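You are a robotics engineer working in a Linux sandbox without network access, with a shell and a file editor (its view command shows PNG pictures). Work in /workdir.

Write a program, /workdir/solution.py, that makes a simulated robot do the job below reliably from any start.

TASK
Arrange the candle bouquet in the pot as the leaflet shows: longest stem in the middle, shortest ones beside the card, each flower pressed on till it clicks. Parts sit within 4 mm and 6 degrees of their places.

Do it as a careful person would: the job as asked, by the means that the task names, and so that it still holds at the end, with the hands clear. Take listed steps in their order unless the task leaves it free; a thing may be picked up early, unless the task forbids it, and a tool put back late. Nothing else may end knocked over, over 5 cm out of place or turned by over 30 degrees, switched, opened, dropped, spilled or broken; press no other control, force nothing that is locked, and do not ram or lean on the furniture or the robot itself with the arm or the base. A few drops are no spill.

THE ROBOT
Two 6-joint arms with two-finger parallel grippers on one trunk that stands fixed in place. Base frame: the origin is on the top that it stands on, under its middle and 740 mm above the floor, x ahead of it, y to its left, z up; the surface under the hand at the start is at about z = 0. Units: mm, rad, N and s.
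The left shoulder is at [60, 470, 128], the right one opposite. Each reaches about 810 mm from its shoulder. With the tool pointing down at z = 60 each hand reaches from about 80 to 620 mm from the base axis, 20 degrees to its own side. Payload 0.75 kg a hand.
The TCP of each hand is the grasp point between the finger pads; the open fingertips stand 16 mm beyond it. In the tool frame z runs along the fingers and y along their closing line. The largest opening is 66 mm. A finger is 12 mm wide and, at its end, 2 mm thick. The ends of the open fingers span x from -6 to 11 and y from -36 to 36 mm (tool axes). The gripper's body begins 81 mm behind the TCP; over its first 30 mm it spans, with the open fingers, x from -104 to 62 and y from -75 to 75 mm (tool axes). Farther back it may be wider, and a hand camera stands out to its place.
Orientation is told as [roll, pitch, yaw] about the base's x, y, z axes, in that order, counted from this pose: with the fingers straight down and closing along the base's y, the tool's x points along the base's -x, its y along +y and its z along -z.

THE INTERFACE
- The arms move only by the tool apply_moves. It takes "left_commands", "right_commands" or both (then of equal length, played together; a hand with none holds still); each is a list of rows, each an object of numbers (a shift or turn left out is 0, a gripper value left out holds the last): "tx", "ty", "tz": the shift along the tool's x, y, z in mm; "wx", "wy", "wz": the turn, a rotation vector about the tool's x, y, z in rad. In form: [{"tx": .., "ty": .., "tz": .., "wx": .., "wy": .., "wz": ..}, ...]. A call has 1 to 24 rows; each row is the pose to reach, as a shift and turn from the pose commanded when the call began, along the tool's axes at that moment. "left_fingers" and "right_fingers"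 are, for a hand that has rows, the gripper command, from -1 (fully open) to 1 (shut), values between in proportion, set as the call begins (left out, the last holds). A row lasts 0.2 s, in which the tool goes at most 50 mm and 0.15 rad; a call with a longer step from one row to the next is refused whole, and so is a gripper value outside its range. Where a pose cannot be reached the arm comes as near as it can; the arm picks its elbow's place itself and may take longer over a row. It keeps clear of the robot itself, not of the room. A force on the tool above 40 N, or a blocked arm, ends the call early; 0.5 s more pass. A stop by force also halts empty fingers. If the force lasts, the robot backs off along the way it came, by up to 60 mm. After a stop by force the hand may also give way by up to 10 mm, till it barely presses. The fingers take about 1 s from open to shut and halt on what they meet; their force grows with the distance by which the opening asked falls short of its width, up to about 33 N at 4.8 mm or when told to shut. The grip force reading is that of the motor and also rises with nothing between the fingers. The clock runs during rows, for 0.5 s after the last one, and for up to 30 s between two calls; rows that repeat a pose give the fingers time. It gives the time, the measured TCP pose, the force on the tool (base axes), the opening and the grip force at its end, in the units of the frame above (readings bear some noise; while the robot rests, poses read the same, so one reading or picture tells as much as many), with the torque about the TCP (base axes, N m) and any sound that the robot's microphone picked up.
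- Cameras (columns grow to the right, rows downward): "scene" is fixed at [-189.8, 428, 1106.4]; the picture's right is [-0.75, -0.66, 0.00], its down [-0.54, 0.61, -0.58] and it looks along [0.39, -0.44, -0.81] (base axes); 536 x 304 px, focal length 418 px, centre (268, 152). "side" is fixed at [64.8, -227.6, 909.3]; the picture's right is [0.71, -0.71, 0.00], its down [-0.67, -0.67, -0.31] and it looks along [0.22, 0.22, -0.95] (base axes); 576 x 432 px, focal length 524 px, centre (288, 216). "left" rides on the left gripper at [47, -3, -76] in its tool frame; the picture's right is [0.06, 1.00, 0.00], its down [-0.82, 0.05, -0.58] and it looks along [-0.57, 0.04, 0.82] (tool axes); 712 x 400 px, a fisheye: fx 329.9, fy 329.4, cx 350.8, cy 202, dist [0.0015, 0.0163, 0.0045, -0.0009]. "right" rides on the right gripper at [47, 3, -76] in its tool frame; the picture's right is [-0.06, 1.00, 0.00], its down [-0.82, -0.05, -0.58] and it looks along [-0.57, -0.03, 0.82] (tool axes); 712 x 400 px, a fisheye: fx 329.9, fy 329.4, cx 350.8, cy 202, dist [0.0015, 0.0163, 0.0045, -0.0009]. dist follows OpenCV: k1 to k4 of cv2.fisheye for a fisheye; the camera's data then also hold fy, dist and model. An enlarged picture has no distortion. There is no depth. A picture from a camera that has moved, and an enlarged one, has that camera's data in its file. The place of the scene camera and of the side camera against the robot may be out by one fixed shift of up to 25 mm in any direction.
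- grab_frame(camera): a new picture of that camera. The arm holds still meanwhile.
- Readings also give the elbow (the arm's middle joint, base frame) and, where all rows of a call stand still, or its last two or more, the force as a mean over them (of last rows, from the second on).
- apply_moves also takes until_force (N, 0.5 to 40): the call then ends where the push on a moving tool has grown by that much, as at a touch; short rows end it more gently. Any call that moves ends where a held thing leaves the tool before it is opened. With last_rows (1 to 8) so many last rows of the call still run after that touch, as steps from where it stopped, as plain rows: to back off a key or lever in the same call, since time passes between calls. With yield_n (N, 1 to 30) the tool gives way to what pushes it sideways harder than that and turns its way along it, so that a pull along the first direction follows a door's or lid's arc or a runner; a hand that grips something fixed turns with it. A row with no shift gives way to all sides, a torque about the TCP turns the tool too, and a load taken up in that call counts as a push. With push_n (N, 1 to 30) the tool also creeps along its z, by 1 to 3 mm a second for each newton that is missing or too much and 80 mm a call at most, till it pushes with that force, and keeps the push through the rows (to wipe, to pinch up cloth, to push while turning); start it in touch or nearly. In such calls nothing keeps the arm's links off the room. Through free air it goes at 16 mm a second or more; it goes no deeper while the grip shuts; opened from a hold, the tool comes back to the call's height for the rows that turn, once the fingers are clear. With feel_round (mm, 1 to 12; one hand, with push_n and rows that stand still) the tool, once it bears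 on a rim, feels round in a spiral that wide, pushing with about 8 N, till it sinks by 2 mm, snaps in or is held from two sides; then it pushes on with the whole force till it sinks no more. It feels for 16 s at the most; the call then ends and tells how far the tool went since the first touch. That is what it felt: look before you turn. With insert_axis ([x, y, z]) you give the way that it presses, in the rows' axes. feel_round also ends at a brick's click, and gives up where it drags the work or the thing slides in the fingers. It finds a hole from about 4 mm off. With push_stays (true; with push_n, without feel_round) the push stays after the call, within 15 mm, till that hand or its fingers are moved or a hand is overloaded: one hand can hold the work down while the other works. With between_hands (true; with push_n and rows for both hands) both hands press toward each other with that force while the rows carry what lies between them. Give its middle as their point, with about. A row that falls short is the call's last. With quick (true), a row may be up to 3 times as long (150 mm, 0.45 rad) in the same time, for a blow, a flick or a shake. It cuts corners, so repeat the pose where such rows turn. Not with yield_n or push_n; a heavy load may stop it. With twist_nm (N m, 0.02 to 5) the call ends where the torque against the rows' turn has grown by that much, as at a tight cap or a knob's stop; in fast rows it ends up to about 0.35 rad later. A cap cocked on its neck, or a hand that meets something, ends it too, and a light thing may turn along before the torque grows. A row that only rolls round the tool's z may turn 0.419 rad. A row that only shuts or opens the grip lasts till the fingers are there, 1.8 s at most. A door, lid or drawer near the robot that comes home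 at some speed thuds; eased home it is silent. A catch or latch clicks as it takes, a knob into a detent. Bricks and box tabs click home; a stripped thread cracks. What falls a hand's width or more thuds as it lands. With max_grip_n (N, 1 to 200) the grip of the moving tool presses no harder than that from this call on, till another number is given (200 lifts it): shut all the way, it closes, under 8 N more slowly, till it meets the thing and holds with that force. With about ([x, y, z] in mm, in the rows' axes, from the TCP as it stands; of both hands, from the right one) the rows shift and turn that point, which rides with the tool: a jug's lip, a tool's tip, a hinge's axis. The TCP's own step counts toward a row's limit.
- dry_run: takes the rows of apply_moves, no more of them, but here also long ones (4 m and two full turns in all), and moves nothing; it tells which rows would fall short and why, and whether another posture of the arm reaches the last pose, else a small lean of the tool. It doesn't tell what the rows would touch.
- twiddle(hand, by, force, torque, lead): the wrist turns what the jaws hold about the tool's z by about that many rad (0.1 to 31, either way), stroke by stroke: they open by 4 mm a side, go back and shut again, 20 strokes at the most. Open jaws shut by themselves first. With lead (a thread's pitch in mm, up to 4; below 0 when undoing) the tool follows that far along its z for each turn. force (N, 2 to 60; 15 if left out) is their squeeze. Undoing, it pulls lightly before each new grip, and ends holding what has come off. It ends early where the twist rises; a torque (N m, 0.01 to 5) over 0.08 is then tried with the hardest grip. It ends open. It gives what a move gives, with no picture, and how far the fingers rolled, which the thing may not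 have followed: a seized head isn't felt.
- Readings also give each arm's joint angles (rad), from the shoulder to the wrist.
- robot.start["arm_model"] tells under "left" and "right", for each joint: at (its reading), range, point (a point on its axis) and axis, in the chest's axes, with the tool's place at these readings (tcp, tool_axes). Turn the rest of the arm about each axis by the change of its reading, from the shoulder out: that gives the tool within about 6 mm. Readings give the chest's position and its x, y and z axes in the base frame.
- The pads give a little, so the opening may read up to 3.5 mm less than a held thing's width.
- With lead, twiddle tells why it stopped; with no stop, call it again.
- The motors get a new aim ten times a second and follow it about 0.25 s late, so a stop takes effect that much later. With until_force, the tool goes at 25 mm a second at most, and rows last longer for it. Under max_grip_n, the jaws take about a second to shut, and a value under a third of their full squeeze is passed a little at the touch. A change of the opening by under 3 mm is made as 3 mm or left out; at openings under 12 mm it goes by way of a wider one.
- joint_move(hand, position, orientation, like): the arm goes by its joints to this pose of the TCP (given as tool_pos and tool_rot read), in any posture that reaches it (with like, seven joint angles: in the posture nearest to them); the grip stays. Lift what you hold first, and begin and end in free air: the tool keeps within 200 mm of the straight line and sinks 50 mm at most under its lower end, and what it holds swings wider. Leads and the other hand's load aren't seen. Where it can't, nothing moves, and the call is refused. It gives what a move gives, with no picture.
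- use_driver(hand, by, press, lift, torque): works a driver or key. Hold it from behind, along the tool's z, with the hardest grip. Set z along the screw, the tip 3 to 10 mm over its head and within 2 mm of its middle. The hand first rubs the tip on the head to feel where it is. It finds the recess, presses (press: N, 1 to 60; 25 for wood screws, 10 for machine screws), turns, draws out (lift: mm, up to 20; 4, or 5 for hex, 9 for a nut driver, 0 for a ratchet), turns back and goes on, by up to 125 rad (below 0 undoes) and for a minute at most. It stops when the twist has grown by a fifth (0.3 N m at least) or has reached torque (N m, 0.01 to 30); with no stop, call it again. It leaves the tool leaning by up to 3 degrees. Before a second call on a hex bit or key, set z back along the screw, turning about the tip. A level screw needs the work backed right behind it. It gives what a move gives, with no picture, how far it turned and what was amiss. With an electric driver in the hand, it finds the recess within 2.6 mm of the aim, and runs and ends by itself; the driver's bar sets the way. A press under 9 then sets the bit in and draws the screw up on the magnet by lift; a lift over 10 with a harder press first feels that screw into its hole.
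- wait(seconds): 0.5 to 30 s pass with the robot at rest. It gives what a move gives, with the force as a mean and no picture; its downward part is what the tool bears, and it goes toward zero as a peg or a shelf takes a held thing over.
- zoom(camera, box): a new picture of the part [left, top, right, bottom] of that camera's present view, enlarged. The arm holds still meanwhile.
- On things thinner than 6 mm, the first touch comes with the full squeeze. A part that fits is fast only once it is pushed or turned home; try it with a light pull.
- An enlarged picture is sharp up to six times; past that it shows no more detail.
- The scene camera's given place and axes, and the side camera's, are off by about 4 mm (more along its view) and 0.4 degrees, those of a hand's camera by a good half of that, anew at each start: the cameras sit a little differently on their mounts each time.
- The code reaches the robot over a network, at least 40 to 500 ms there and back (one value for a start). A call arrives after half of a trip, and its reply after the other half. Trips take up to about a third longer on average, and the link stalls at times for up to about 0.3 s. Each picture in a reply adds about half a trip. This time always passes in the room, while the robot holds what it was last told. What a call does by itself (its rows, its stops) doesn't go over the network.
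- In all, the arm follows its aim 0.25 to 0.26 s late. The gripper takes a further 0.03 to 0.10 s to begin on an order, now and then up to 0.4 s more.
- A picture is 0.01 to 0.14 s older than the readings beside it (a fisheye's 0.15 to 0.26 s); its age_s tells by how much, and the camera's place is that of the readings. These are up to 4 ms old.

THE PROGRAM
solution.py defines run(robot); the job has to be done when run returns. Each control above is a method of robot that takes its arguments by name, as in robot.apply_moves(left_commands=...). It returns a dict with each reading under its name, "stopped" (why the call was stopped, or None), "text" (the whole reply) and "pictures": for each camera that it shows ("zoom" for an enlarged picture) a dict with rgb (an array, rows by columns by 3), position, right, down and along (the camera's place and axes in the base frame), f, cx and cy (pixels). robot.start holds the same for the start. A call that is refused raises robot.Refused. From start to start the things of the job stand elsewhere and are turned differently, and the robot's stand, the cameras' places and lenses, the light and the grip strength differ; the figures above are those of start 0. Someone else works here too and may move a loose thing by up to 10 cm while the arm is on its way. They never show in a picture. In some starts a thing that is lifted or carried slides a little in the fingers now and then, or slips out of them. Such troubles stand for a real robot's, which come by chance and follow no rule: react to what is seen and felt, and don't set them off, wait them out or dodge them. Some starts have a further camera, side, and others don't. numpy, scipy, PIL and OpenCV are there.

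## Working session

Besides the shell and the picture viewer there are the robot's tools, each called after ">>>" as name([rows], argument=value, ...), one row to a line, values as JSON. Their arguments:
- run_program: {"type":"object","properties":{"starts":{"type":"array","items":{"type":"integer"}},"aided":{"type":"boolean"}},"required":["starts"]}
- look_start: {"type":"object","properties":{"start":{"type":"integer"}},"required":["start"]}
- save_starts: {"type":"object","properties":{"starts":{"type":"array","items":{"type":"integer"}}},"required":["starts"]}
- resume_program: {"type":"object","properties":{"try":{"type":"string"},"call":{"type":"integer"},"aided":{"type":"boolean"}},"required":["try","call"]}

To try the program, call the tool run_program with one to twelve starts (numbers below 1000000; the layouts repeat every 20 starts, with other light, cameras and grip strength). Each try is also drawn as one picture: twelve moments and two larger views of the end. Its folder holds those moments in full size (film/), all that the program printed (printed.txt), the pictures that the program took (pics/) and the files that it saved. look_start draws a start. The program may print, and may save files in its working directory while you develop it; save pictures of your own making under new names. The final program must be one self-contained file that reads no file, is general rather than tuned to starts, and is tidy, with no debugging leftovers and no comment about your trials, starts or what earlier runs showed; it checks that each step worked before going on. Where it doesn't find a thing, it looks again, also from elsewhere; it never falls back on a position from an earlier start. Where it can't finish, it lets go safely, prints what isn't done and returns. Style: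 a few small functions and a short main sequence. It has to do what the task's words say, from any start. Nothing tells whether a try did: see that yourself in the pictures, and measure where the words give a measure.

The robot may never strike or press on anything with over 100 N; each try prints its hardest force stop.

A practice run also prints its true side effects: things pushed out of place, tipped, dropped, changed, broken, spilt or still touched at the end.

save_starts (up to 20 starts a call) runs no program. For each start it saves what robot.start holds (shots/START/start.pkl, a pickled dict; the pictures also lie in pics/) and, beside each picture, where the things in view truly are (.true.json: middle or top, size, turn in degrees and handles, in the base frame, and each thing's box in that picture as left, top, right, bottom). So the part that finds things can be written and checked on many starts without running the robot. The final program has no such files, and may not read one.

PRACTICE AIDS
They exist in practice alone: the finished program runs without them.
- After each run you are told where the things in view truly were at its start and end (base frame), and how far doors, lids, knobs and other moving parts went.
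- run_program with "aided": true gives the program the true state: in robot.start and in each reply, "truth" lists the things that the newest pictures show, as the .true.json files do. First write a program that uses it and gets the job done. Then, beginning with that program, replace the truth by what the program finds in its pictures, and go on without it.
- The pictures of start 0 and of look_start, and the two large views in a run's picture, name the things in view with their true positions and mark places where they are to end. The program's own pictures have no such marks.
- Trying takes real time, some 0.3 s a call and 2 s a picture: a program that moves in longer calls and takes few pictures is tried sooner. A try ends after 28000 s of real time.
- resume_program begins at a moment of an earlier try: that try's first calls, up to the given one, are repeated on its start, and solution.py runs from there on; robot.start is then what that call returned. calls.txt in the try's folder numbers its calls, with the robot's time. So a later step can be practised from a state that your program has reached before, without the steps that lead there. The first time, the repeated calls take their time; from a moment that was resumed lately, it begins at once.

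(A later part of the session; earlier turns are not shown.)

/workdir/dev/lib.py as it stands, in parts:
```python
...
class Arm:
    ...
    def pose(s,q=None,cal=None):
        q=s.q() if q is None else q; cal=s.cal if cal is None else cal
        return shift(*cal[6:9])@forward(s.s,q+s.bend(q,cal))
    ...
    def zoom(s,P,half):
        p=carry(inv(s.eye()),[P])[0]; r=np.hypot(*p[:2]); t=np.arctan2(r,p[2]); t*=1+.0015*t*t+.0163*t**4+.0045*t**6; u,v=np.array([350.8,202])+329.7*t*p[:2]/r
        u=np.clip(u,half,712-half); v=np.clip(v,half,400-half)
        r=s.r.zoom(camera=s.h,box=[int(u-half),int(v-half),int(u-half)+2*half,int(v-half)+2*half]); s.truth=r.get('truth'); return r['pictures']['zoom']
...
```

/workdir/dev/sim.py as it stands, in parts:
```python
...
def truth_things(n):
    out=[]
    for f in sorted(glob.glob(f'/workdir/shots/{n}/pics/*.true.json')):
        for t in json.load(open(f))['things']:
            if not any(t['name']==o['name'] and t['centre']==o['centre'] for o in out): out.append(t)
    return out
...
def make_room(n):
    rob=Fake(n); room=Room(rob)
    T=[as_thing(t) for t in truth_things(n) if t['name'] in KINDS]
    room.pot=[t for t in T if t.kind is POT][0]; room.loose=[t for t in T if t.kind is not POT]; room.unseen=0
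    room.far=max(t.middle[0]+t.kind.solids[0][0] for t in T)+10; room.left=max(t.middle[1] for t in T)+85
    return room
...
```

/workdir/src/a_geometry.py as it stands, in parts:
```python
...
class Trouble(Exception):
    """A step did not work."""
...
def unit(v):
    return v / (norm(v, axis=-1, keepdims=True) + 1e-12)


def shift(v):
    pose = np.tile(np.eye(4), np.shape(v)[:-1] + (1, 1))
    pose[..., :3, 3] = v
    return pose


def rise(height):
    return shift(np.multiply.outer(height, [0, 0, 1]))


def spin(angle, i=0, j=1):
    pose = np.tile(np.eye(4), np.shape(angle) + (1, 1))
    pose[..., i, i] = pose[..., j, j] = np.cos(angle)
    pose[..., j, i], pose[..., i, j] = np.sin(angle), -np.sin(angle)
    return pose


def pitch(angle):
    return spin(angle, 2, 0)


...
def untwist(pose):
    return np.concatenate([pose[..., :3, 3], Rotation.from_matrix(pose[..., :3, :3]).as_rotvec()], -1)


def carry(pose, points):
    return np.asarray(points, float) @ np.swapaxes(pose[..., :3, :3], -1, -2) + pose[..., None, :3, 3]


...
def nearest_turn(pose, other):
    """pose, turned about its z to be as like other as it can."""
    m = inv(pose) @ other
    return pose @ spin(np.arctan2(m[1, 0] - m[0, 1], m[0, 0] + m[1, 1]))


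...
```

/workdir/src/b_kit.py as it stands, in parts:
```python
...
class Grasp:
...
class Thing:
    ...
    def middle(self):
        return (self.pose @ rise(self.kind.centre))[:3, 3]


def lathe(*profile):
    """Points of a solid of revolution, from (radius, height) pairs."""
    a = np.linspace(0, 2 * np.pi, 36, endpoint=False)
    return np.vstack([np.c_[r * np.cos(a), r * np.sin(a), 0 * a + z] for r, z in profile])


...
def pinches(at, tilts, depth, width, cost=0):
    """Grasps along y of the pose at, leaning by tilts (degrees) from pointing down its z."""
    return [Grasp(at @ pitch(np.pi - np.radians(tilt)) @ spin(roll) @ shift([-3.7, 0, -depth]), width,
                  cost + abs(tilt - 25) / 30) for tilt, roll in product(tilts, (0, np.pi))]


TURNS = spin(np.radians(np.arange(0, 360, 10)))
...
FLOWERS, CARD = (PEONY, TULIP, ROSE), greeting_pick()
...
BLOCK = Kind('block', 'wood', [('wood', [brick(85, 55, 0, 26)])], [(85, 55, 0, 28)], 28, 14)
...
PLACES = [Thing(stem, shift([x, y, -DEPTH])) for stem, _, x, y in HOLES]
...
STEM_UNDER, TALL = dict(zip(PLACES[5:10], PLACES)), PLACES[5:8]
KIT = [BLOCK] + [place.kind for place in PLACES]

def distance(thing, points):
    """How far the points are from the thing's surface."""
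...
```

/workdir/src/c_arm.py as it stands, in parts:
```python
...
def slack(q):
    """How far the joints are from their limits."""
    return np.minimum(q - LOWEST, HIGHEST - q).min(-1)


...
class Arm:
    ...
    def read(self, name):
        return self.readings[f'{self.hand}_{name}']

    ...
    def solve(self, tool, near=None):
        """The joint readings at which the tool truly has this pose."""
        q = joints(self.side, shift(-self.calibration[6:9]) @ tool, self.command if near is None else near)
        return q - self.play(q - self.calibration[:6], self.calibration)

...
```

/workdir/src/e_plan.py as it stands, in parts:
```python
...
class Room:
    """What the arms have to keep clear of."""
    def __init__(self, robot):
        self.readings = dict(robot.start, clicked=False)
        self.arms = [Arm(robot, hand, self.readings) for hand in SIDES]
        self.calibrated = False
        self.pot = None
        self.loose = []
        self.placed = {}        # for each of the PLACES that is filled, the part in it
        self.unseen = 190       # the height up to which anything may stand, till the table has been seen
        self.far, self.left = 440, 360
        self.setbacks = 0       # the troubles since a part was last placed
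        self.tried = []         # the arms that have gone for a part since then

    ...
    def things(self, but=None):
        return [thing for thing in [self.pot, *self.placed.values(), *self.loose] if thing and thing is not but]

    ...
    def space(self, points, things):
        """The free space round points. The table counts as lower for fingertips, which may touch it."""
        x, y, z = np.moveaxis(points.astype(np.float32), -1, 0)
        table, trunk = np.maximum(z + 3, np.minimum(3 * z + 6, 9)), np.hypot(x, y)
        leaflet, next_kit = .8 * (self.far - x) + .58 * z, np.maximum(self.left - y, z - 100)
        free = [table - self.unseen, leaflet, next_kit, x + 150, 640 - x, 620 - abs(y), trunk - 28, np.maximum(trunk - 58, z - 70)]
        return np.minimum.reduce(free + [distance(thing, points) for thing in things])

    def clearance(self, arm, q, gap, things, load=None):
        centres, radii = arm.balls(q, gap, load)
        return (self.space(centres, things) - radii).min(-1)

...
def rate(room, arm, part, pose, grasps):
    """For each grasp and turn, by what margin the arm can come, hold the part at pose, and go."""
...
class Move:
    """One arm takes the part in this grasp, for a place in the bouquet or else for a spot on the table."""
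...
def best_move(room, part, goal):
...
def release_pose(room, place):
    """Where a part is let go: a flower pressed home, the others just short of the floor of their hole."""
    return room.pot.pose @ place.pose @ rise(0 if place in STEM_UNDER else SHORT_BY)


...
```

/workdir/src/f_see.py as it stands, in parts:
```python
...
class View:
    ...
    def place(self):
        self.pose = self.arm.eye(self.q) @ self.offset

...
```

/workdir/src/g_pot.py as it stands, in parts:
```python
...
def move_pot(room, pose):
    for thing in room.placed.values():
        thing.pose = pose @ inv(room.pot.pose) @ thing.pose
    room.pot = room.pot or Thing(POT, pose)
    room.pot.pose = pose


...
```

View /workdir/start0/pics/000_scene.png

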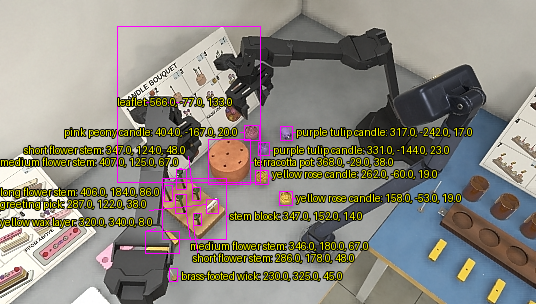

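```bash
cd /workdir && ls pics old runs/00[1-3]*/pics 2>/dev/null | head -60
```

```text
old:
src_a
src_b
src_c
src_d

pics:

runs/002_start3/pics:
000_left.json
000_left.png
000_right.json
000_right.png
000_scene.json
000_scene.png
000_side.json
000_side.png
002_side.json
002_side.png
003_scene.json
003_scene.png
004_zoom.json
004_zoom.png
005_zoom.json
005_zoom.png
006_zoom.json
006_zoom.png
007_zoom.json
007_zoom.png

runs/003_start3/pics:
000_left.json
000_left.png
000_right.json
000_right.png
000_scene.json
000_scene.png
000_side.json
000_side.png
003_right.json
003_right.png
004_zoom.json
004_zoom.png
006_right.json
006_right.png
007_zoom.json
007_zoom.png
010_right.json
010_right.png
011_zoom.json
011_zoom.png
013_right.json
013_right.png
014_zoom.json
014_zoom.png
016_right.json
016_right.png
017_zoom.json
017_zoom.png
019_right.json
```

```bash
cd /workdir && python3 - <<'EOF'
import cv2,glob,numpy as np
F=sorted(glob.glob('runs/003_start3/pics/*zoom.png'))+sorted(glob.glob('runs/002_start3/pics/*zoom.png'))
print(F)
ims=[cv2.resize(cv2.imread(f),(400,300)) for f in F[:12]]
while len(ims)%4: ims.append(ims[0]*0)
cv2.imwrite('/tmp/m.png',np.vstack([np.hstack(ims[i:i+4]) for i in range(0,len(ims),4)]))
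EOF
```

```text
['runs/003_start3/pics/004_zoom.png', 'runs/003_start3/pics/007_zoom.png', 'runs/003_start3/pics/011_zoom.png', 'runs/003_start3/pics/014_zoom.png', 'runs/003_start3/pics/017_zoom.png', 'runs/003_start3/pics/020_zoom.png', 'runs/003_start3/pics/024_zoom.png', 'runs/003_start3/pics/025_zoom.png', 'runs/002_start3/pics/004_zoom.png', 'runs/002_start3/pics/005_zoom.png', 'runs/002_start3/pics/006_zoom.png', 'runs/002_start3/pics/007_zoom.png']
```

View /tmp/m.png

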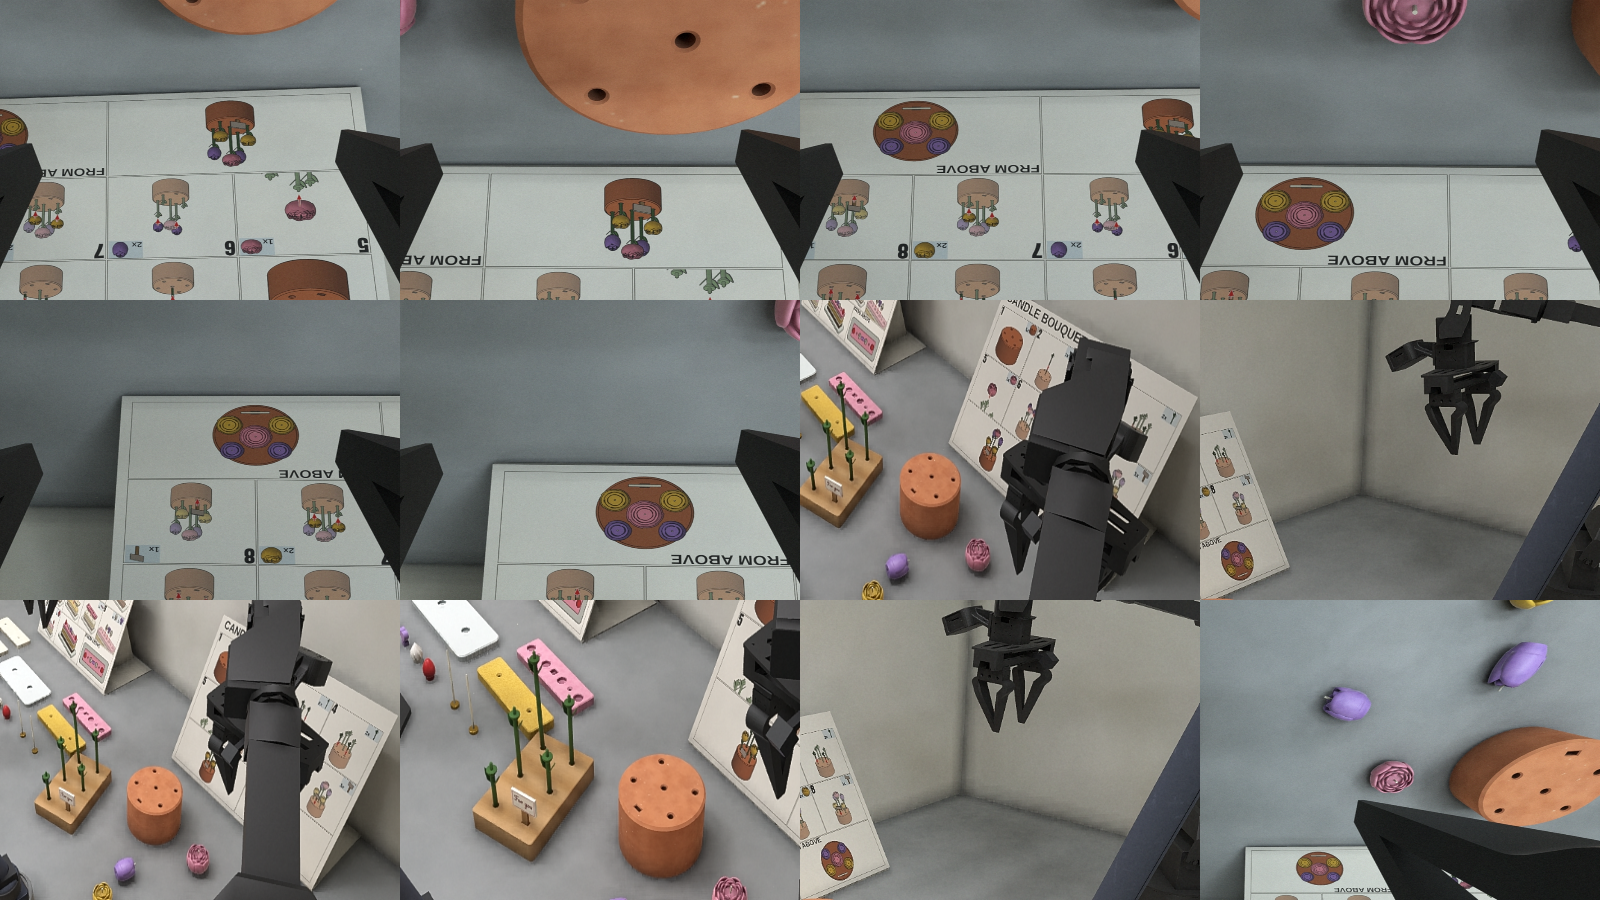

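```bash
cd /workdir
cat > /tmp/cl.py <<'EOF'
exec(open('/workdir/dev/sim.py').read())
for n in (11,15,0,6):
    for t in truth_things(n):
        if t['name'] in('leaflet','terracotta pot','greeting pick','stem block'): print(n,{k:v for k,v in t.items() if k not in('box',)})
EOF
python3 /tmp/cl.py; grep -h "^ *[0-9]* *[0-9]*s \(pot\|surveyed\)" runs/020_start11/log.txt runs/020_start15/log.txt runs/022_start35/log.txt runs/014_start11/log.txt | cut -c1-120; ls shots/15/pics shots/11/pics
```

```text
11 {'name': 'terracotta pot', 'centre': [307.0, 71.0, 38.0], 'size': [124.0, 124.0, 75.0], 'yaw': 75.0, 'tilt': 0, 'foot_top_z': [0.0, 75.0]}
11 {'name': 'greeting pick', 'centre': [235.0, 197.0, 38.0], 'size': [42.0, 4.0, 64.0], 'yaw': -74.0, 'tilt': 0, 'foot_top_z': [6.0, 70.0]}
11 {'name': 'stem block', 'centre': [285.0, 240.0, 14.0], 'size': [110.0, 170.0, 28.0], 'yaw': -74.0, 'tilt': 0, 'foot_top_z': [0.0, 28.0]}
15 {'name': 'terracotta pot', 'centre': [448.0, 10.0, 38.0], 'size': [124.0, 124.0, 75.0], 'yaw': 97.0, 'tilt': 0, 'foot_top_z': [0.0, 75.0]}
15 {'name': 'greeting pick', 'centre': [186.0, 12.0, 38.0], 'size': [42.0, 4.0, 64.0], 'yaw': -84.0, 'tilt': 0, 'foot_top_z': [6.0, 70.0]}
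15 {'name': 'stem block', 'centre': [243.0, 46.0, 14.0], 'size': [110.0, 170.0, 28.0], 'yaw': -84.0, 'tilt': 0, 'foot_top_z': [0.0, 28.0]}
15 {'name': 'leaflet', 'centre': [644.0, 43.0, 133.0], 'size': [420.0, 193.0, 265.0], 'yaw': -92.0, 'tilt': 0, 'foot_top_z': [0.0, 265.0]}
0 {'name': 'terracotta pot', 'centre': [368.0, -29.0, 38.0], 'size': [124.0, 124.0, 75.0], 'yaw': -88.0, 'tilt': 0, 'foot_top_z': [0.0, 75.0]}
0 {'name': 'greeting pick', 'centre': [287.0, 122.0, 38.0], 'size': [42.0, 4.0, 64.0], 'yaw': -89.0, 'tilt': 0, 'foot_top_z': [6.0, 70.0]}
0 {'name': 'leaflet', 'centre': [566.0, -77.0, 133.0], 'size': [420.0, 193.0, 265.0], 'yaw': -88.0, 'tilt': 0, 'foot_top_z': [0.0, 265.0]}
0 {'name': 'stem block', 'centre': [347.0, 152.0, 14.0], 'size': [110.0, 170.0, 28.0], 'yaw': -89.0, 'tilt': 0, 'foot_top_z': [0.0, 28.0]}
6 {'name': 'terracotta pot', 'centre': [297.0, -27.0, 38.0], 'size': [124.0, 124.0, 75.0], 'yaw': -97.0, 'tilt': 0, 'foot_top_z': [0.0, 75.0]}
6 {'name': 'greeting pick', 'centre': [297.0, 142.0, 38.0], 'size': [42.0, 4.0, 64.0], 'yaw': -105.0, 'tilt': 0, 'foot_top_z': [6.0, 70.0]}
6 {'name': 'stem block', 'centre': [362.0, 154.0, 14.0], 'size': [110.0, 170.0, 28.0], 'yaw': -105.0, 'tilt': 0, 'foot_top_z': [0.0, 28.0]}
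6 {'name': 'leaflet', 'centre': [588.0, -14.0, 133.0], 'size': [420.0, 193.0, 265.0], 'yaw': -87.0, 'tilt': 0, 'foot_top_z': [0.0, 265.0]}
  41     63s pot pot[298.8 66.3 75.0 y74 t0.0](307 71 38 y75 t0) [5, 8, 11, 14, 17, 20, 24, 27, 30, 33, 36, 40]
  91    146s surveyed pot[306.3 75.1 75.0 y76 t0.0](307 71 38 y75 t0) far 446 left 377 0 cpu 14
 159    239s pot pot[306.7 75.1 75.0 y76 t0.0](307 71 38 y75 t0) [123, 126, 129, 132, 135, 138, 142, 145, 148, 151, 154,
 159    239s surveyed pot[306.7 75.1 75.0 y76 t0.0](307 71 38 y75 t0) far 446 left 377 0 cpu 24
 535    839s pot pot[318.3 91.2 75.0 y92 t0.0](318 87 38 y92 t0) [503, 506, 509, 512, 515, 518, 521, 524, 527, 531, 534]
 535    839s surveyed pot[318.3 91.2 75.0 y92 t0.0](318 87 38 y92 t0) far 446 left 377 4 cpu 50
 989   1546s pot pot[317.1 90.9 75.0 y92 t0.0](318 87 38 y91 t0) [953, 956, 959, 962, 965, 968, 972, 975, 978, 981, 984,
 989   1546s surveyed pot[317.1 90.9 75.0 y92 t0.0](318 87 38 y91 t0) far 446 left 377 9 cpu 84
1079   1686s pot pot[317.6 91.1 75.0 y92 t0.0](318 87 38 y91 t0) [1047, 1050, 1053, 1056, 1059, 1062, 1065, 1068, 1071, 
1079   1686s surveyed pot[317.6 91.1 75.0 y92 t0.0](318 87 38 y91 t0) far 446 left 377 9 cpu 95
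1324   2070s pot pot[317.7 91.0 75.0 y91 t0.0](318 87 38 y91 t0) [1289, 1292, 1295, 1298, 1301, 1304, 1308, 1311, 1314, 
1324   2070s surveyed pot[317.7 91.0 75.0 y91 t0.0](318 87 38 y91 t0) far 446 left 377 11 cpu 118
1410   2210s pot pot[316.8 90.9 75.0 y92 t0.0](318 87 38 y91 t0) [1374, 1377, 1380, 1383, 1386, 1389, 1393, 1396, 1399, 
1410   2210s surveyed pot[316.8 90.9 75.0 y92 t0.0](318 87 38 y91 t0) far 446 left 377 11 cpu 134
1497   2354s pot pot[317.6 91.1 75.0 y92 t0.0](318 87 38 y91 t0) [1461, 1464, 1467, 1470, 1474, 1477, 1481, 1484, 1487, 
1497   2354s surveyed pot[317.6 91.1 75.0 y92 t0.0](318 87 38 y91 t0) far 446 left 377 11 cpu 146
1582   2489s pot pot[317.6 90.9 75.0 y92 t0.0](318 87 38 y91 t0) [1547, 1550, 1553, 1556, 1559, 1562, 1566, 1569, 1572, 
1582   2489s surveyed pot[317.6 90.9 75.0 y92 t0.0](318 87 38 y91 t0) far 446 left 377 11 cpu 158
1669   2631s pot pot[317.9 91.1 75.0 y91 t0.0](318 87 38 y91 t0) [1633, 1636, 1639, 1643, 1646, 1649, 1653, 1656, 1659, 
1669   2631s surveyed pot[317.9 91.1 75.0 y91 t0.0](318 87 38 y91 t0) far 446 left 377 11 cpu 170
  41     78s pot pot[447.9 25.1 75.0 y98 t0.0](448 10 38 y97 t0) [5, 8, 11, 14, 17, 20, 24, 27, 30, 33, 36, 40]
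  90    173s surveyed pot[446.0 7.1 75.0 y97 t0.0](448 10 38 y97 t0) far 517 left 165 0 cpu 12
  41     64s pot pot[447.4 23.1 75.0 y97 t0.0](448 10 38 y97 t0) [5, 8, 11, 14, 17, 20, 24, 27, 30, 33, 36, 40]
 122    172s surveyed pot[445.9 7.8 75.0 y97 t0.0](448 10 38 y97 t0) far 518 left 163 0 cpu 14
 287    438s pot pot[446.4 7.8 75.0 y97 t0.0](448 10 38 y97 t0) [253, 256, 260, 263, 266, 269, 273, 277, 280, 283, 286]
 287    438s surveyed pot[446.4 7.8 75.0 y97 t0.0](448 10 38 y97 t0) far 518 left 163 1 cpu 28
 424    667s pot pot[446.4 7.9 75.0 y97 t0.0](448 10 38 y97 t0) [391, 394, 397, 400, 403, 407, 410, 413, 416, 419, 423]
 424    667s surveyed pot[446.4 7.9 75.0 y97 t0.0](448 10 38 y97 t0) far 518 left 163 2 cpu 42
 906   1428s pot pot[446.4 8.3 75.0 y97 t0.0](448 10 38 y97 t0) [873, 876, 880, 884, 887, 890, 893, 896, 899, 902, 905]
 906   1428s surveyed pot[446.4 8.3 75.0 y97 t0.0](448 10 38 y97 t0) far 524 left 163 7 cpu 76
 975   1537s pot pot[445.5 8.4 75.0 y97 t0.0](448 10 38 y97 t0) [941, 944, 948, 951, 954, 958, 962, 965, 968, 971, 974]
 975   1537s surveyed pot[445.5 8.4 75.0 y97 t0.0](448 10 38 y97 t0) far 524 left 163 7 cpu 85
1171   1844s pot pot[447.4 7.2 75.0 y97 t0.0](448 10 38 y97 t0) [1135, 1138, 1141, 1144, 1147, 1150, 1154, 1157, 1160, 1
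1171   1844s surveyed pot[447.4 7.2 75.0 y97 t0.0](448 10 38 y97 t0) far 525 left 163 9 cpu 109
shots/11/pics:
000_left.json
000_left.png
000_left.true.json
000_right.json
000_right.png
000_right.true.json
000_scene.json
000_scene.png
000_scene.true.json
000_side.json
000_side.png
000_side.true.json

shots/15/pics:
000_left.json
000_left.png
000_left.true.json
000_right.json
000_right.png
000_right.true.json
000_scene.json
000_scene.png
000_scene.true.json
000_side.json
000_side.png
000_side.true.json
```

```bash
cd /workdir && python3 - <<'EOF'
import cv2,numpy as np
a=[cv2.resize(cv2.imread(f'shots/{n}/pics/000_scene.png'),None,fx=1.6,fy=1.6,interpolation=cv2.INTER_CUBIC) for n in (11,15)]
h=min(i.shape[0] for i in a)
cv2.imwrite('/tmp/m.png',np.hstack([i[:h] for i in a]))
EOF
```

```text
(no output)
```

View /tmp/m.png

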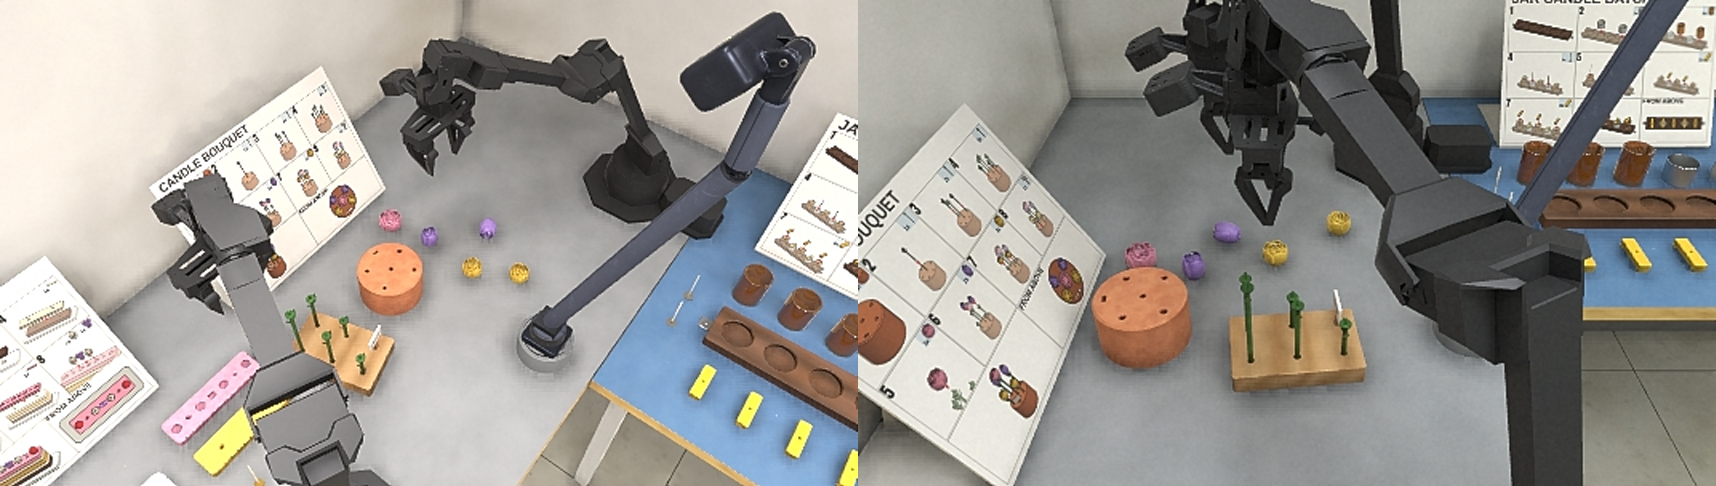

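```bash
cd /workdir && cat > /tmp/cl.py <<'EOF'
exec(open('/workdir/dev/sim.py').read())
def family():
    G=[]
    for z,d in product((44,52,60),(3,7,10)):
        for g in pinches(rise(z)@spin(np.pi/2),range(0,101,5),d,42): G.append((('edge',z,d),g))
    for x,z in product((-17,-8,0,8,17),(43,52,60)):
        for g in pinches(shift([x,0,z]),range(0,111,10),13,4): G.append((('face',x,z),g))
    for z in (28,34):
        for g in pinches(rise(z),range(60,111,10),12,4): G.append((('stick',z),g))
    for x in (13,):
        for a in range(-100,101,10):
          for roll in (0,np.pi):
            G.append((('updown',a),Grasp(shift([x,0,51.5])@spin(np.radians(a))@pitch(-np.pi/2)@spin(np.pi/2+roll)@shift([-3.7,0,-11]),25,0)))
    return G
def free(room,arm,goal,G,ups,spare=6):
    tools=goal@CARD.turns@np.array([g.tool for _,g in G])[:,None]; W=np.array([g.width for _,g in G])
    q=arm.solve(tools,np.zeros(6)); st=[(arm.solve(tools@rise(-d),q),spare) for d in (0,10,20,45)]+[(arm.solve(rise(d)@tools,q),0) for d in ups]
    J=np.min([np.minimum(60*slack(v)+2,40*(abs(v[...,4])-.1)) for v,_ in st],0); F=np.full(J.shape,99.)
    for (v,s),w in product(st,np.unique(W)):
        live=(W==w); F[live]=np.minimum(F[live],room.clearance(arm,v[live],w+s,room.things()))
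    return J,F
G=family()
Room.space=lambda self,points,things:np.minimum.reduce([points[...,2]+3,.8*(self.far-points[...,0])+.58*points[...,2]]+[distance(t,points) for t in things])
for n,far in ((11,500),(15,545)):
    room=make_room(n); room.far=far
    room.placed={p:Thing(p.kind,room.pot.pose@p.pose) for p in PLACES[:-1]}; room.loose=[t for t in room.loose if t.kind is BLOCK]
    for short,ups in ((8,(20,45)),(18,(10,20)),(18,(10,20,35))):
        goal=room.pot.pose@PLACES[-1].pose@rise(short); print('layout',n,'short',short,ups)
        for arm in room.arms:
            J,F=free(room,arm,goal,G,ups); M=np.minimum(J,F)
            for fam in ('edge','face','stick','updown'):
                i=max([i for i in range(len(G)) if G[i][0][0]==fam],key=lambda i:M[i].max()); k=M[i].argmax()
                ax=(goal@CARD.turns[k]@G[i][1].tool)[:3,2]
                print('  ',arm.hand,G[i][0],'axis',np.round(ax*100),'joint %.1f free %.1f'%(J[i,k],F[i,k]))
EOF
python3 /tmp/cl.py
```

```text
layout 11 short 8 (20, 45)
   left ('edge', 44, 10) axis [-25.   7. -97.] joint 2.5 free -7.6
   left ('face', -17, 52) axis [-26. -97.   0.] joint 16.6 free -7.8
   left ('stick', 34) axis [-25. -95.  17.] joint 8.2 free -14.4
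   left ('updown', -20) axis [-57. -82.   0.] joint 24.0 free -0.3
   right ('edge', 44, 3) axis [   0.   -0. -100.] joint -16.2 free -10.5
   right ('face', -17, 60) axis [26. 97.  0.] joint 18.3 free -7.8
   right ('stick', 34) axis [25. 95. 17.] joint 25.3 free -14.4
   right ('updown', 50) axis [-57.  82.   0.] joint 15.4 free 2.5
layout 11 short 18 (10, 20)
   left ('edge', 44, 10) axis [-25.   7. -97.] joint -3.0 free -7.6
   left ('face', -17, 43) axis [-25. -95.  17.] joint 7.3 free -7.5
   left ('stick', 28) axis [-26. -97.   0.] joint 18.0 free -13.8
   left ('updown', -20) axis [-57. -82.   0.] joint 23.9 free 2.6
   right ('edge', 44, 3) axis [   0.   -0. -100.] joint -16.2 free -10.0
   right ('face', -17, 43) axis [25. 95. 17.] joint 25.1 free -7.5
   right ('stick', 28) axis [ 25.  95. -17.] joint 22.9 free -12.8
   right ('updown', 50) axis [-57.  82.   0.] joint 16.6 free 10.2
layout 11 short 18 (10, 20, 35)
   left ('edge', 44, 10) axis [-25.   7. -97.] joint -3.0 free -7.6
   left ('face', 0, 60) axis [ -9. -33. -94.] joint 43.3 free -7.8
   left ('stick', 28) axis [-25. -95.  17.] joint 8.3 free -14.2
   left ('updown', -20) axis [-57. -82.   0.] joint 23.9 free 2.6
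   right ('edge', 44, 3) axis [   0.   -0. -100.] joint -16.2 free -10.0
   right ('face', 0, 60) axis [  9.  33. -94.] joint 7.5 free -7.8
   right ('stick', 28) axis [25. 95. 17.] joint 25.8 free -14.2
   right ('updown', 50) axis [-57.  82.   0.] joint 16.6 free 10.2
layout 15 short 8 (20, 45)
   left ('edge', 60, 10) axis [-70.  -9. -71.] joint -16.2 free -19.7
   left ('face', -17, 52) axis [ 12. -99.   0.] joint 28.6 free -7.8
   left ('stick', 34) axis [ 12. -98.  17.] joint 19.1 free -14.4
   left ('updown', -20) axis [-22. -97.   0.] joint 16.9 free -3.1
   right ('edge', 44, 10) axis [-81. -10. -57.] joint -19.4 free -19.9
   right ('face', -17, 52) axis [-12.  99.   0.] joint 17.8 free -7.8
   right ('stick', 34) axis [-12.  98.  17.] joint 9.1 free -14.4
   right ('updown', 10) axis [-29.  96.   0.] joint 9.8 free -8.1
layout 15 short 18 (10, 20)
   left ('edge', 60, 3) axis [-70.  -9. -71.] joint -16.2 free -15.6
   left ('face', -17, 43) axis [ 12. -98.  17.] joint 23.3 free -7.5
   left ('stick', 28) axis [ 12. -98. -17.] joint 28.7 free -12.8
   left ('updown', -10) axis [  -5. -100.    0.] joint 23.2 free -2.1
   right ('edge', 60, 10) axis [99. 12. -9.] joint 24.3 free -17.2
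   right ('face', -17, 43) axis [-12.  98.  17.] joint 13.1 free -7.5
   right ('stick', 28) axis [-12.  98. -17.] joint 18.0 free -12.8
   right ('updown', 10) axis [-29.  96.   0.] joint 11.0 free -8.1
layout 15 short 18 (10, 20, 35)
   left ('edge', 60, 3) axis [-70.  -9. -71.] joint -16.2 free -15.6
   left ('face', -17, 43) axis [ 12. -99.   0.] joint 28.7 free -7.8
   left ('stick', 28) axis [ 12. -98.  17.] joint 19.6 free -14.2
   left ('updown', -10) axis [  -5. -100.    0.] joint 23.2 free -2.1
   right ('edge', 52, 10) axis [99. 12. -9.] joint 23.4 free -18.4
   right ('face', -17, 43) axis [-12.  99.   0.] joint 18.0 free -7.8
   right ('stick', 28) axis [-12.  98.  17.] joint 9.7 free -14.2
   right ('updown', 10) axis [-29.  96.   0.] joint 11.0 free -8.1
```

```bash
cd /workdir && cat > /tmp/cl.py <<'EOF'
exec(open('/workdir/dev/sim.py').read())
for n,far,P in ((11,446,[(307,71),(280,50),(290,30)]),(15,518,[(448,10),(425,30),(425,-15),(405,10)])):
    room=make_room(n); room.far=far
    card=[t for t in room.loose if t.kind is CARD][0]; room.loose=[t for t in room.loose if t.kind in(BLOCK,CARD)]
    print('dir     ',*['%4d'%d for d in range(-110,111,10)])
    for p in P:
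        row=[]
        for d in range(-110,111,10):
            room.pot.pose=shift([*p,75])@spin(np.radians(d+90))
            room.placed={p_:Thing(p_.kind,room.pot.pose@p_.pose) for p_ in PLACES[:-1]}
            goal=release_pose(room,PLACES[-1])
            row.append(max(rate(room,a,card,goal,CARD.grasps).max() for a in room.arms))
        print(n,p,*['%4.0f'%r for r in row])
EOF
python3 /tmp/cl.py; ./lg 020_start11 | head -24; awk '$1>=330 && $1<=500' runs/020_start11/log.txt | grep -o "^ *[0-9]* .*pot\[[^]]*\]([^)]*)" | sed -E 's/ +/ /g' | cut -c1-120 | tail -12
```

```text
dir      -110 -100  -90  -80  -70  -60  -50  -40  -30  -20  -10    0   10   20   30   40   50   60   70   80   90  100  110
11 (307, 71)    8    8    8    8    8    8    8    7   -3   -3   -4    1    5    5    7    8    8    8    8    8    8    8    8
11 (280, 50)    8    8    8    8    8    8    8    8   -5   -1   -3    1    5    5    8    8    8    8    8    8    8    8    8
11 (290, 30)    8    8    8    8    8    8    8    8    5  -10  -11  -11    1    5    8    8    8    8    8    8    8    8    8
dir      -110 -100  -90  -80  -70  -60  -50  -40  -30  -20  -10    0   10   20   30   40   50   60   70   80   90  100  110
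15 (448, 10)    8    8    8    8    8    7   -2   -2   -4   -1  -11   -6  -11   -7   -2   -5   -4    8    5    6    6    6    6
15 (425, 30)    8    8    8    8    8    8   -5   -4   -2   -2  -11   -3   -1   -6   -2   -2    4    5    6    6    6    6    6
15 (425, -15)    8    8    8    8    8    8   -1   -3   -5   -2   -1   -2   -4   -2   -6   -6   -5    8    8    8    8    8    7
15 (405, 10)    8    8    8    8    8    8    6   -4  -11   -2   -2   -6   -5   -1   -2   -6    7    8    6    6    6    6    5
103 PLAN long [334.4 295.7 83.1 y-9 t2.4](334 286 86 y-74 t2) left merit 7.4 tilt 45 z 81 w 7 0 
115 TROUBLE the long stem is not where it was ['attempt', 'arrange', 'work', 'take', 'seize']
170 PLAN long [332.7 291.2 83.5 y111 t1.5](334 286 86 y-74 t2) left merit 5.4 tilt 45 z 81 w 7 0 
228 CHECK 0 1.5 [-0. 0.5 -1.4] true 1.1 t0
241 PLAN mediu[349.2 235.7 64.5 y-137 t1.3](351 230 67 y-74 t0) left merit 8.2 tilt 45 z 69 w 7 2 
302 CHECK 2 1.5 [-0.4 -0.4 -1.4] true 1.0 t0
315 PLAN mediu[276.6 270.5 64.8 y-111 t2.1](277 267 67 y-74 t0) left merit 7.4 tilt 45 z 69 w 7 1 
376 CHECK 1 1.5 [ 0.1 0.8 -1.2] true 0.3 t0
376 PLAN greet[235.1 200.7 40.4 y105 t0.6](234 194 38 y-73 t0) left merit -23.1 tilt 90 z 56 w 42 10 RELAY [190.4 92.5 4. ]
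390 PLAN greet[231.2 197.1 38.1 y107 t3.6](234 194 38 y-73 t0) left merit 7.1 tilt 40 z 62 w 4 10 
452 CHECK 10 0.4 [-0.3 0.2 -0.2] true 0.9 t0
464 PLAN short[217.8 253.5 47.0 y-83 t9.1](217 245 48 y-73 t0) right merit 6.8 tilt 45 z 43 w 7 4 
498 TROUBLE the pot is not where it was ['work', 'deliver', 'line_up', 'measure', 'find_again']
527 TROUBLE no free way for the left arm ['arrange', 'survey', 'sweep', 'turn_to', 'travel']
584 CHECK 4 0.5 [ 0.2 -0.2 -0.4] true 0.5 t0
596 PLAN short[290.8 210.8 46.7 y2 t0.6](292 207 48 y-71 t0) left merit 6.7 tilt 45 z 43 w 7 3 
663 CHECK 3 0.3 [-0.1 -0.1 -0.2] true 0.5 t0
675 PLAN peony[413.1 -48.4 21.5 y8 t0.0](412 -53 20 y66 t0) left merit 8.1 tilt 30 z 26 w 47 5 
737 # apply_moves None snap
753 CHECK 5 2.6 [ 2.5 0.3 -0.8] true 3.0 t1
765 PLAN tulip[320.4 -63.4 22.9 y1 t0.0](320 -68 23 y-95 t0) left merit 7.8 tilt 30 z 25 w 33 6 
833 # apply_moves None snap
850 CHECK 6 1.4 [-0.3 -0.5 -1.3] true 1.6 t0
864 PLAN tulip[239.4 -157.2 16.8 y117 t90.2](238 -161 17 y-65 t90) left merit 6.7 tilt 60 z 18 w 33 7 
 346 538s fit find_again [342, 346] pot[306.3 75.2 75.0 y76 t0.0](307 71 38 y76 t0)
 354 550s fit find_again [350, 354] pot[306.4 75.4 75.0 y76 t0.0](307 71 38 y76 t0)
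 376 588s fit find_again [372, 376] pot[306.7 75.2 75.0 y76 t0.0](307 71 38 y76 t0)
 420 656s fit find_again [416, 420] pot[306.6 74.9 75.0 y76 t0.0](307 71 38 y76 t0)
 429 670s fit find_again [425, 429] pot[306.5 74.5 75.0 y76 t0.0](307 71 38 y76 t0)
 452 710s fit find_again [448, 452] pot[306.6 75.1 75.0 y76 t0.0](307 71 38 y76 t0)
 498 782s fit find_again [494, 498] pot[307.3 81.0 75.0 y75 t0.0](318 87 38 y92 t0)
```

```bash
cd /workdir && python3 - <<'EOF'
p='src/b_kit.py'; s=open(p).read()
s=s.replace('''KIT = [BLOCK]''','''# The pot is turned by these stems, gripped low. It then turns about a point TRAIL behind its middle.
HANDLES, LOW_GRASPS, TRAIL = PLACES[1:3], pinches(rise(46), (45, 55, 65, 75), 7, 7), 50
KIT = [BLOCK]''')
open(p,'w').write(s)

p='src/e_plan.py'; s=open(p).read()
s=s.replace('''        self.loose = []
''','''        self.home = None        # where the pot stood, if it has been turned since
        self.loose = []
''')
s=s.rstrip('\n')+'''


def slot_merit(room):
    """How well a hand can put the card in with the pot as it stands, best of all straight from where the card is."""
    goal, card = release_pose(room, PLACES[-1]), next(thing for thing in room.loose if thing.kind is CARD)
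    return max(best_move(room, card, goal).merit, *(rate(room, arm, card, goal, CARD.grasps).max() - 4 for arm in room.arms))


def home_merit(room):
    """Above zero if the pot is as good as back where it stood."""
    off = untwist(inv(room.home) @ room.pot.pose)
    return 6 - max(norm(off[:2]) / 6, np.degrees(abs(off[5])) / 3)


def pulled(room, handle, angle):
    """The room as it will be once the pot is pulled round by the stem in this place."""
    pivot, after = room.pot.pose @ shift(-TRAIL * unit(handle.pose[:3, 3] * [1, 1, 0])), copy(room)
    after.pot, after.placed = copy(room.pot), {place: copy(part) for place, part in room.placed.items()}
    move_pot(after, pivot @ spin(angle) @ inv(pivot) @ room.pot.pose)
    return after


def plan_turn(room, merit_of):
    """The grip on a stem, and the angle by which to pull the pot round, that lead to the best merit."""
    options = []
    for handle, angle in product(HANDLES, np.radians(range(-90, 91, 10))):
        stages = [pulled(room, handle, share * angle) for share in (0, .85, 1.15)]
        if min(room.space(carry(stage.pot.pose, lathe((62, -55))), room.loose).min() for stage in stages[1:]) < 14:
            continue
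        merit = min(map(merit_of, stages[1:])) - abs(angle)
        for arm in room.arms:
            free = np.min([rate(stage, arm, stage.placed[handle], stage.placed[handle].pose, LOW_GRASPS) for stage in stages], 0)
            i, turn = np.unravel_index(free.argmax(), free.shape)
            grasp = replace(LOW_GRASPS[i], tool=TURNS[turn] @ LOW_GRASPS[i].tool)
            options.append((Move(merit + min(2 * free.max() - 14, free.max() / 2), arm, room.placed[handle], grasp, handle), angle))
    if not options:
        raise Trouble('the pot has no room to turn')
    return max(options, key=lambda option: option[0].merit)


'''
open(p,'w').write(s)
EOF
cat > /tmp/cl.py <<'EOF'
exec(open('/workdir/dev/sim.py').read())
def show(room,m,a):
    T=m.part.pose@m.grasp.tool; after=pulled(room,m.place,a)
    q=[m.arm.solve(pulled(room,m.place,s*a).placed[m.place].pose@m.grasp.tool,np.zeros(6)) for s in (0,.5,1)]
    print('  ',m.arm.hand,'handle',PLACES.index(m.place),'angle %.0f merit %.1f'%(np.degrees(a),m.merit),'axis',np.round(T[:3,2]*100),'pot',after.pot.pose[:2,3],'q',np.round(np.array(q)*57.3).tolist()); return after
for n,far in ((11,446),(15,518)):
    room=make_room(n); room.far=far
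    room.loose=[t for t in room.loose if t.kind in(BLOCK,CARD)]
    room.placed={p_:Thing(p_.kind,room.pot.pose@p_.pose) for p_ in PLACES[:-1]}; room.home=room.pot.pose
    t=time.time(); print(n,'slot merit',slot_merit(room),time.time()-t)
    after=show(room,*plan_turn(room,slot_merit)); print('   slot merit after',slot_merit(after),time.time()-t)
    after.loose=[t for t in room.loose if t.kind is BLOCK]
    back=show(after,*plan_turn(after,home_merit)); print('   home',home_merit(back),time.time()-t)
EOF
python3 /tmp/cl.py
```

```text
11 slot merit -5.284365607893641 0.11376643180847168
   right handle 2 angle 60 merit 1.0 axis [ 79.  55. -26.] pot [351.   47.3] q [[84.0, 29.0, 108.0, -112.0, 52.0, -41.0], [62.0, 21.0, 123.0, 176.0, 40.0, 3.0], [41.0, 30.0, 106.0, 107.0, 55.0, 44.0]]
   slot merit after 5.7876345707039425 10.428019762039185
   left handle 2 angle -60 merit -2.1 axis [ 82.  38. -42.] pot [307.  71.] q [[78.0, 53.0, 54.0, -63.0, 94.0, -69.0], [83.0, 31.0, 96.0, -76.0, 66.0, -59.0], [81.0, 13.0, 127.0, -109.0, 43.0, -42.0]]
   home 5.99999999999999 12.962292671203613
15 slot merit -8.805688827582014 0.11388897895812988
   right handle 1 angle 70 merit -0.9 axis [ 81.  41. -42.] pot [443.3 -47.2] q [[67.0, 33.0, 91.0, -95.0, 36.0, -65.0], [50.0, 21.0, 114.0, 150.0, 22.0, 23.0], [30.0, 28.0, 102.0, 84.0, 57.0, 58.0]]
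   slot merit after 4.76781483971235 6.158141851425171
   right handle 1 angle -60 merit -6.3 axis [-11.  90. -42.] pot [443.    2.8] q [[30.0, 28.0, 102.0, 84.0, 57.0, 58.0], [47.0, 21.0, 114.0, 134.0, 26.0, 34.0], [63.0, 28.0, 101.0, -115.0, 27.0, -51.0]]
   home 2.6666666666666674 7.522307872772217
```

```bash
cd /workdir && python3 - <<'EOF'
p='src/e_plan.py'; s=open(p).read()
a=s.index('def plan_turn(')
s=s[:a]+'''def plan_turn(room, merit_of):
    """The grip on a stem, and the angle by which to pull the pot round, that lead to the best merit."""
    options = []
    for handle, angle in product(HANDLES, np.radians(range(-90, 91, 10))):
        stem, stages = room.placed[handle], [pulled(room, handle, share * angle) for share in (0, .85, 1.1)]
        if min(room.space(carry(stage.pot.pose, lathe((62, -55))), room.loose).min() for stage in stages[1:]) < 14:
            continue
        merit = min(map(merit_of, stages[1:])) - abs(angle)
        for arm in room.arms:
            free = np.min([rate(stage, arm, part, nearest_turn(part.pose, stem.pose), LOW_GRASPS)
                           for stage in stages for part in [stage.placed[handle]]], 0)
            i, turn = np.unravel_index(free.argmax(), free.shape)
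            grasp = replace(LOW_GRASPS[i], tool=TURNS[turn] @ LOW_GRASPS[i].tool)
            options.append((Move(merit + min(2 * free.max() - 8, free.max() / 2), arm, stem, grasp, handle), angle))
    if not options:
        raise Trouble('the pot has no room to turn')
    return max(options, key=lambda option: option[0].merit)


'''
open(p,'w').write(s)
EOF
python3 - <<'EOF'
s=open('/tmp/cl.py').read()
s=s.replace("m.arm.solve(pulled(room,m.place,s*a).placed[m.place].pose@m.grasp.tool,np.zeros(6))","m.arm.solve(nearest_turn(pulled(room,m.place,s*a).placed[m.place].pose,m.part.pose)@m.grasp.tool,np.zeros(6))")
open('/tmp/cl.py','w').write(s)
EOF
python3 /tmp/cl.py
```

```text
11 slot merit -5.284365607893641 0.0878133773803711
   left handle 1 angle 70 merit 7.7 axis [ 82. -38. -42.] pot [281.2  19.8] q [[79.0, 9.0, 135.0, -104.0, 49.0, -40.0], [88.0, 13.0, 127.0, -94.0, 54.0, -45.0], [89.0, 21.0, 114.0, -89.0, 55.0, -52.0]]
   slot merit after 6.06619463857015 9.646797895431519
   left handle 1 angle -70 merit 4.1 axis [ 82. -38. -42.] pot [307.  71.] q [[89.0, 21.0, 114.0, -89.0, 55.0, -52.0], [88.0, 13.0, 127.0, -94.0, 54.0, -45.0], [79.0, 9.0, 135.0, -104.0, 49.0, -40.0]]
   home 5.999999999999987 12.939227819442749
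15 slot merit -8.805688827582014 0.10176897048950195
   right handle 1 angle 80 merit 5.2 axis [ 81.  41. -42.] pot [448.3 -54.3] q [[67.0, 33.0, 91.0, -95.0, 36.0, -65.0], [66.0, 24.0, 109.0, -107.0, 37.0, -51.0], [58.0, 18.0, 120.0, -121.0, 34.0, -40.0]]
   slot merit after 6.040157295393917 5.772226572036743
   right handle 1 angle -80 merit 2.0 axis [ 72.  55. -42.] pot [448.  10.] q [[53.0, 16.0, 123.0, -146.0, 27.0, -24.0], [62.0, 21.0, 113.0, -126.0, 28.0, -39.0], [63.0, 31.0, 96.0, -111.0, 25.0, -55.0]]
   home 5.999999999999972 7.18572735786438
```

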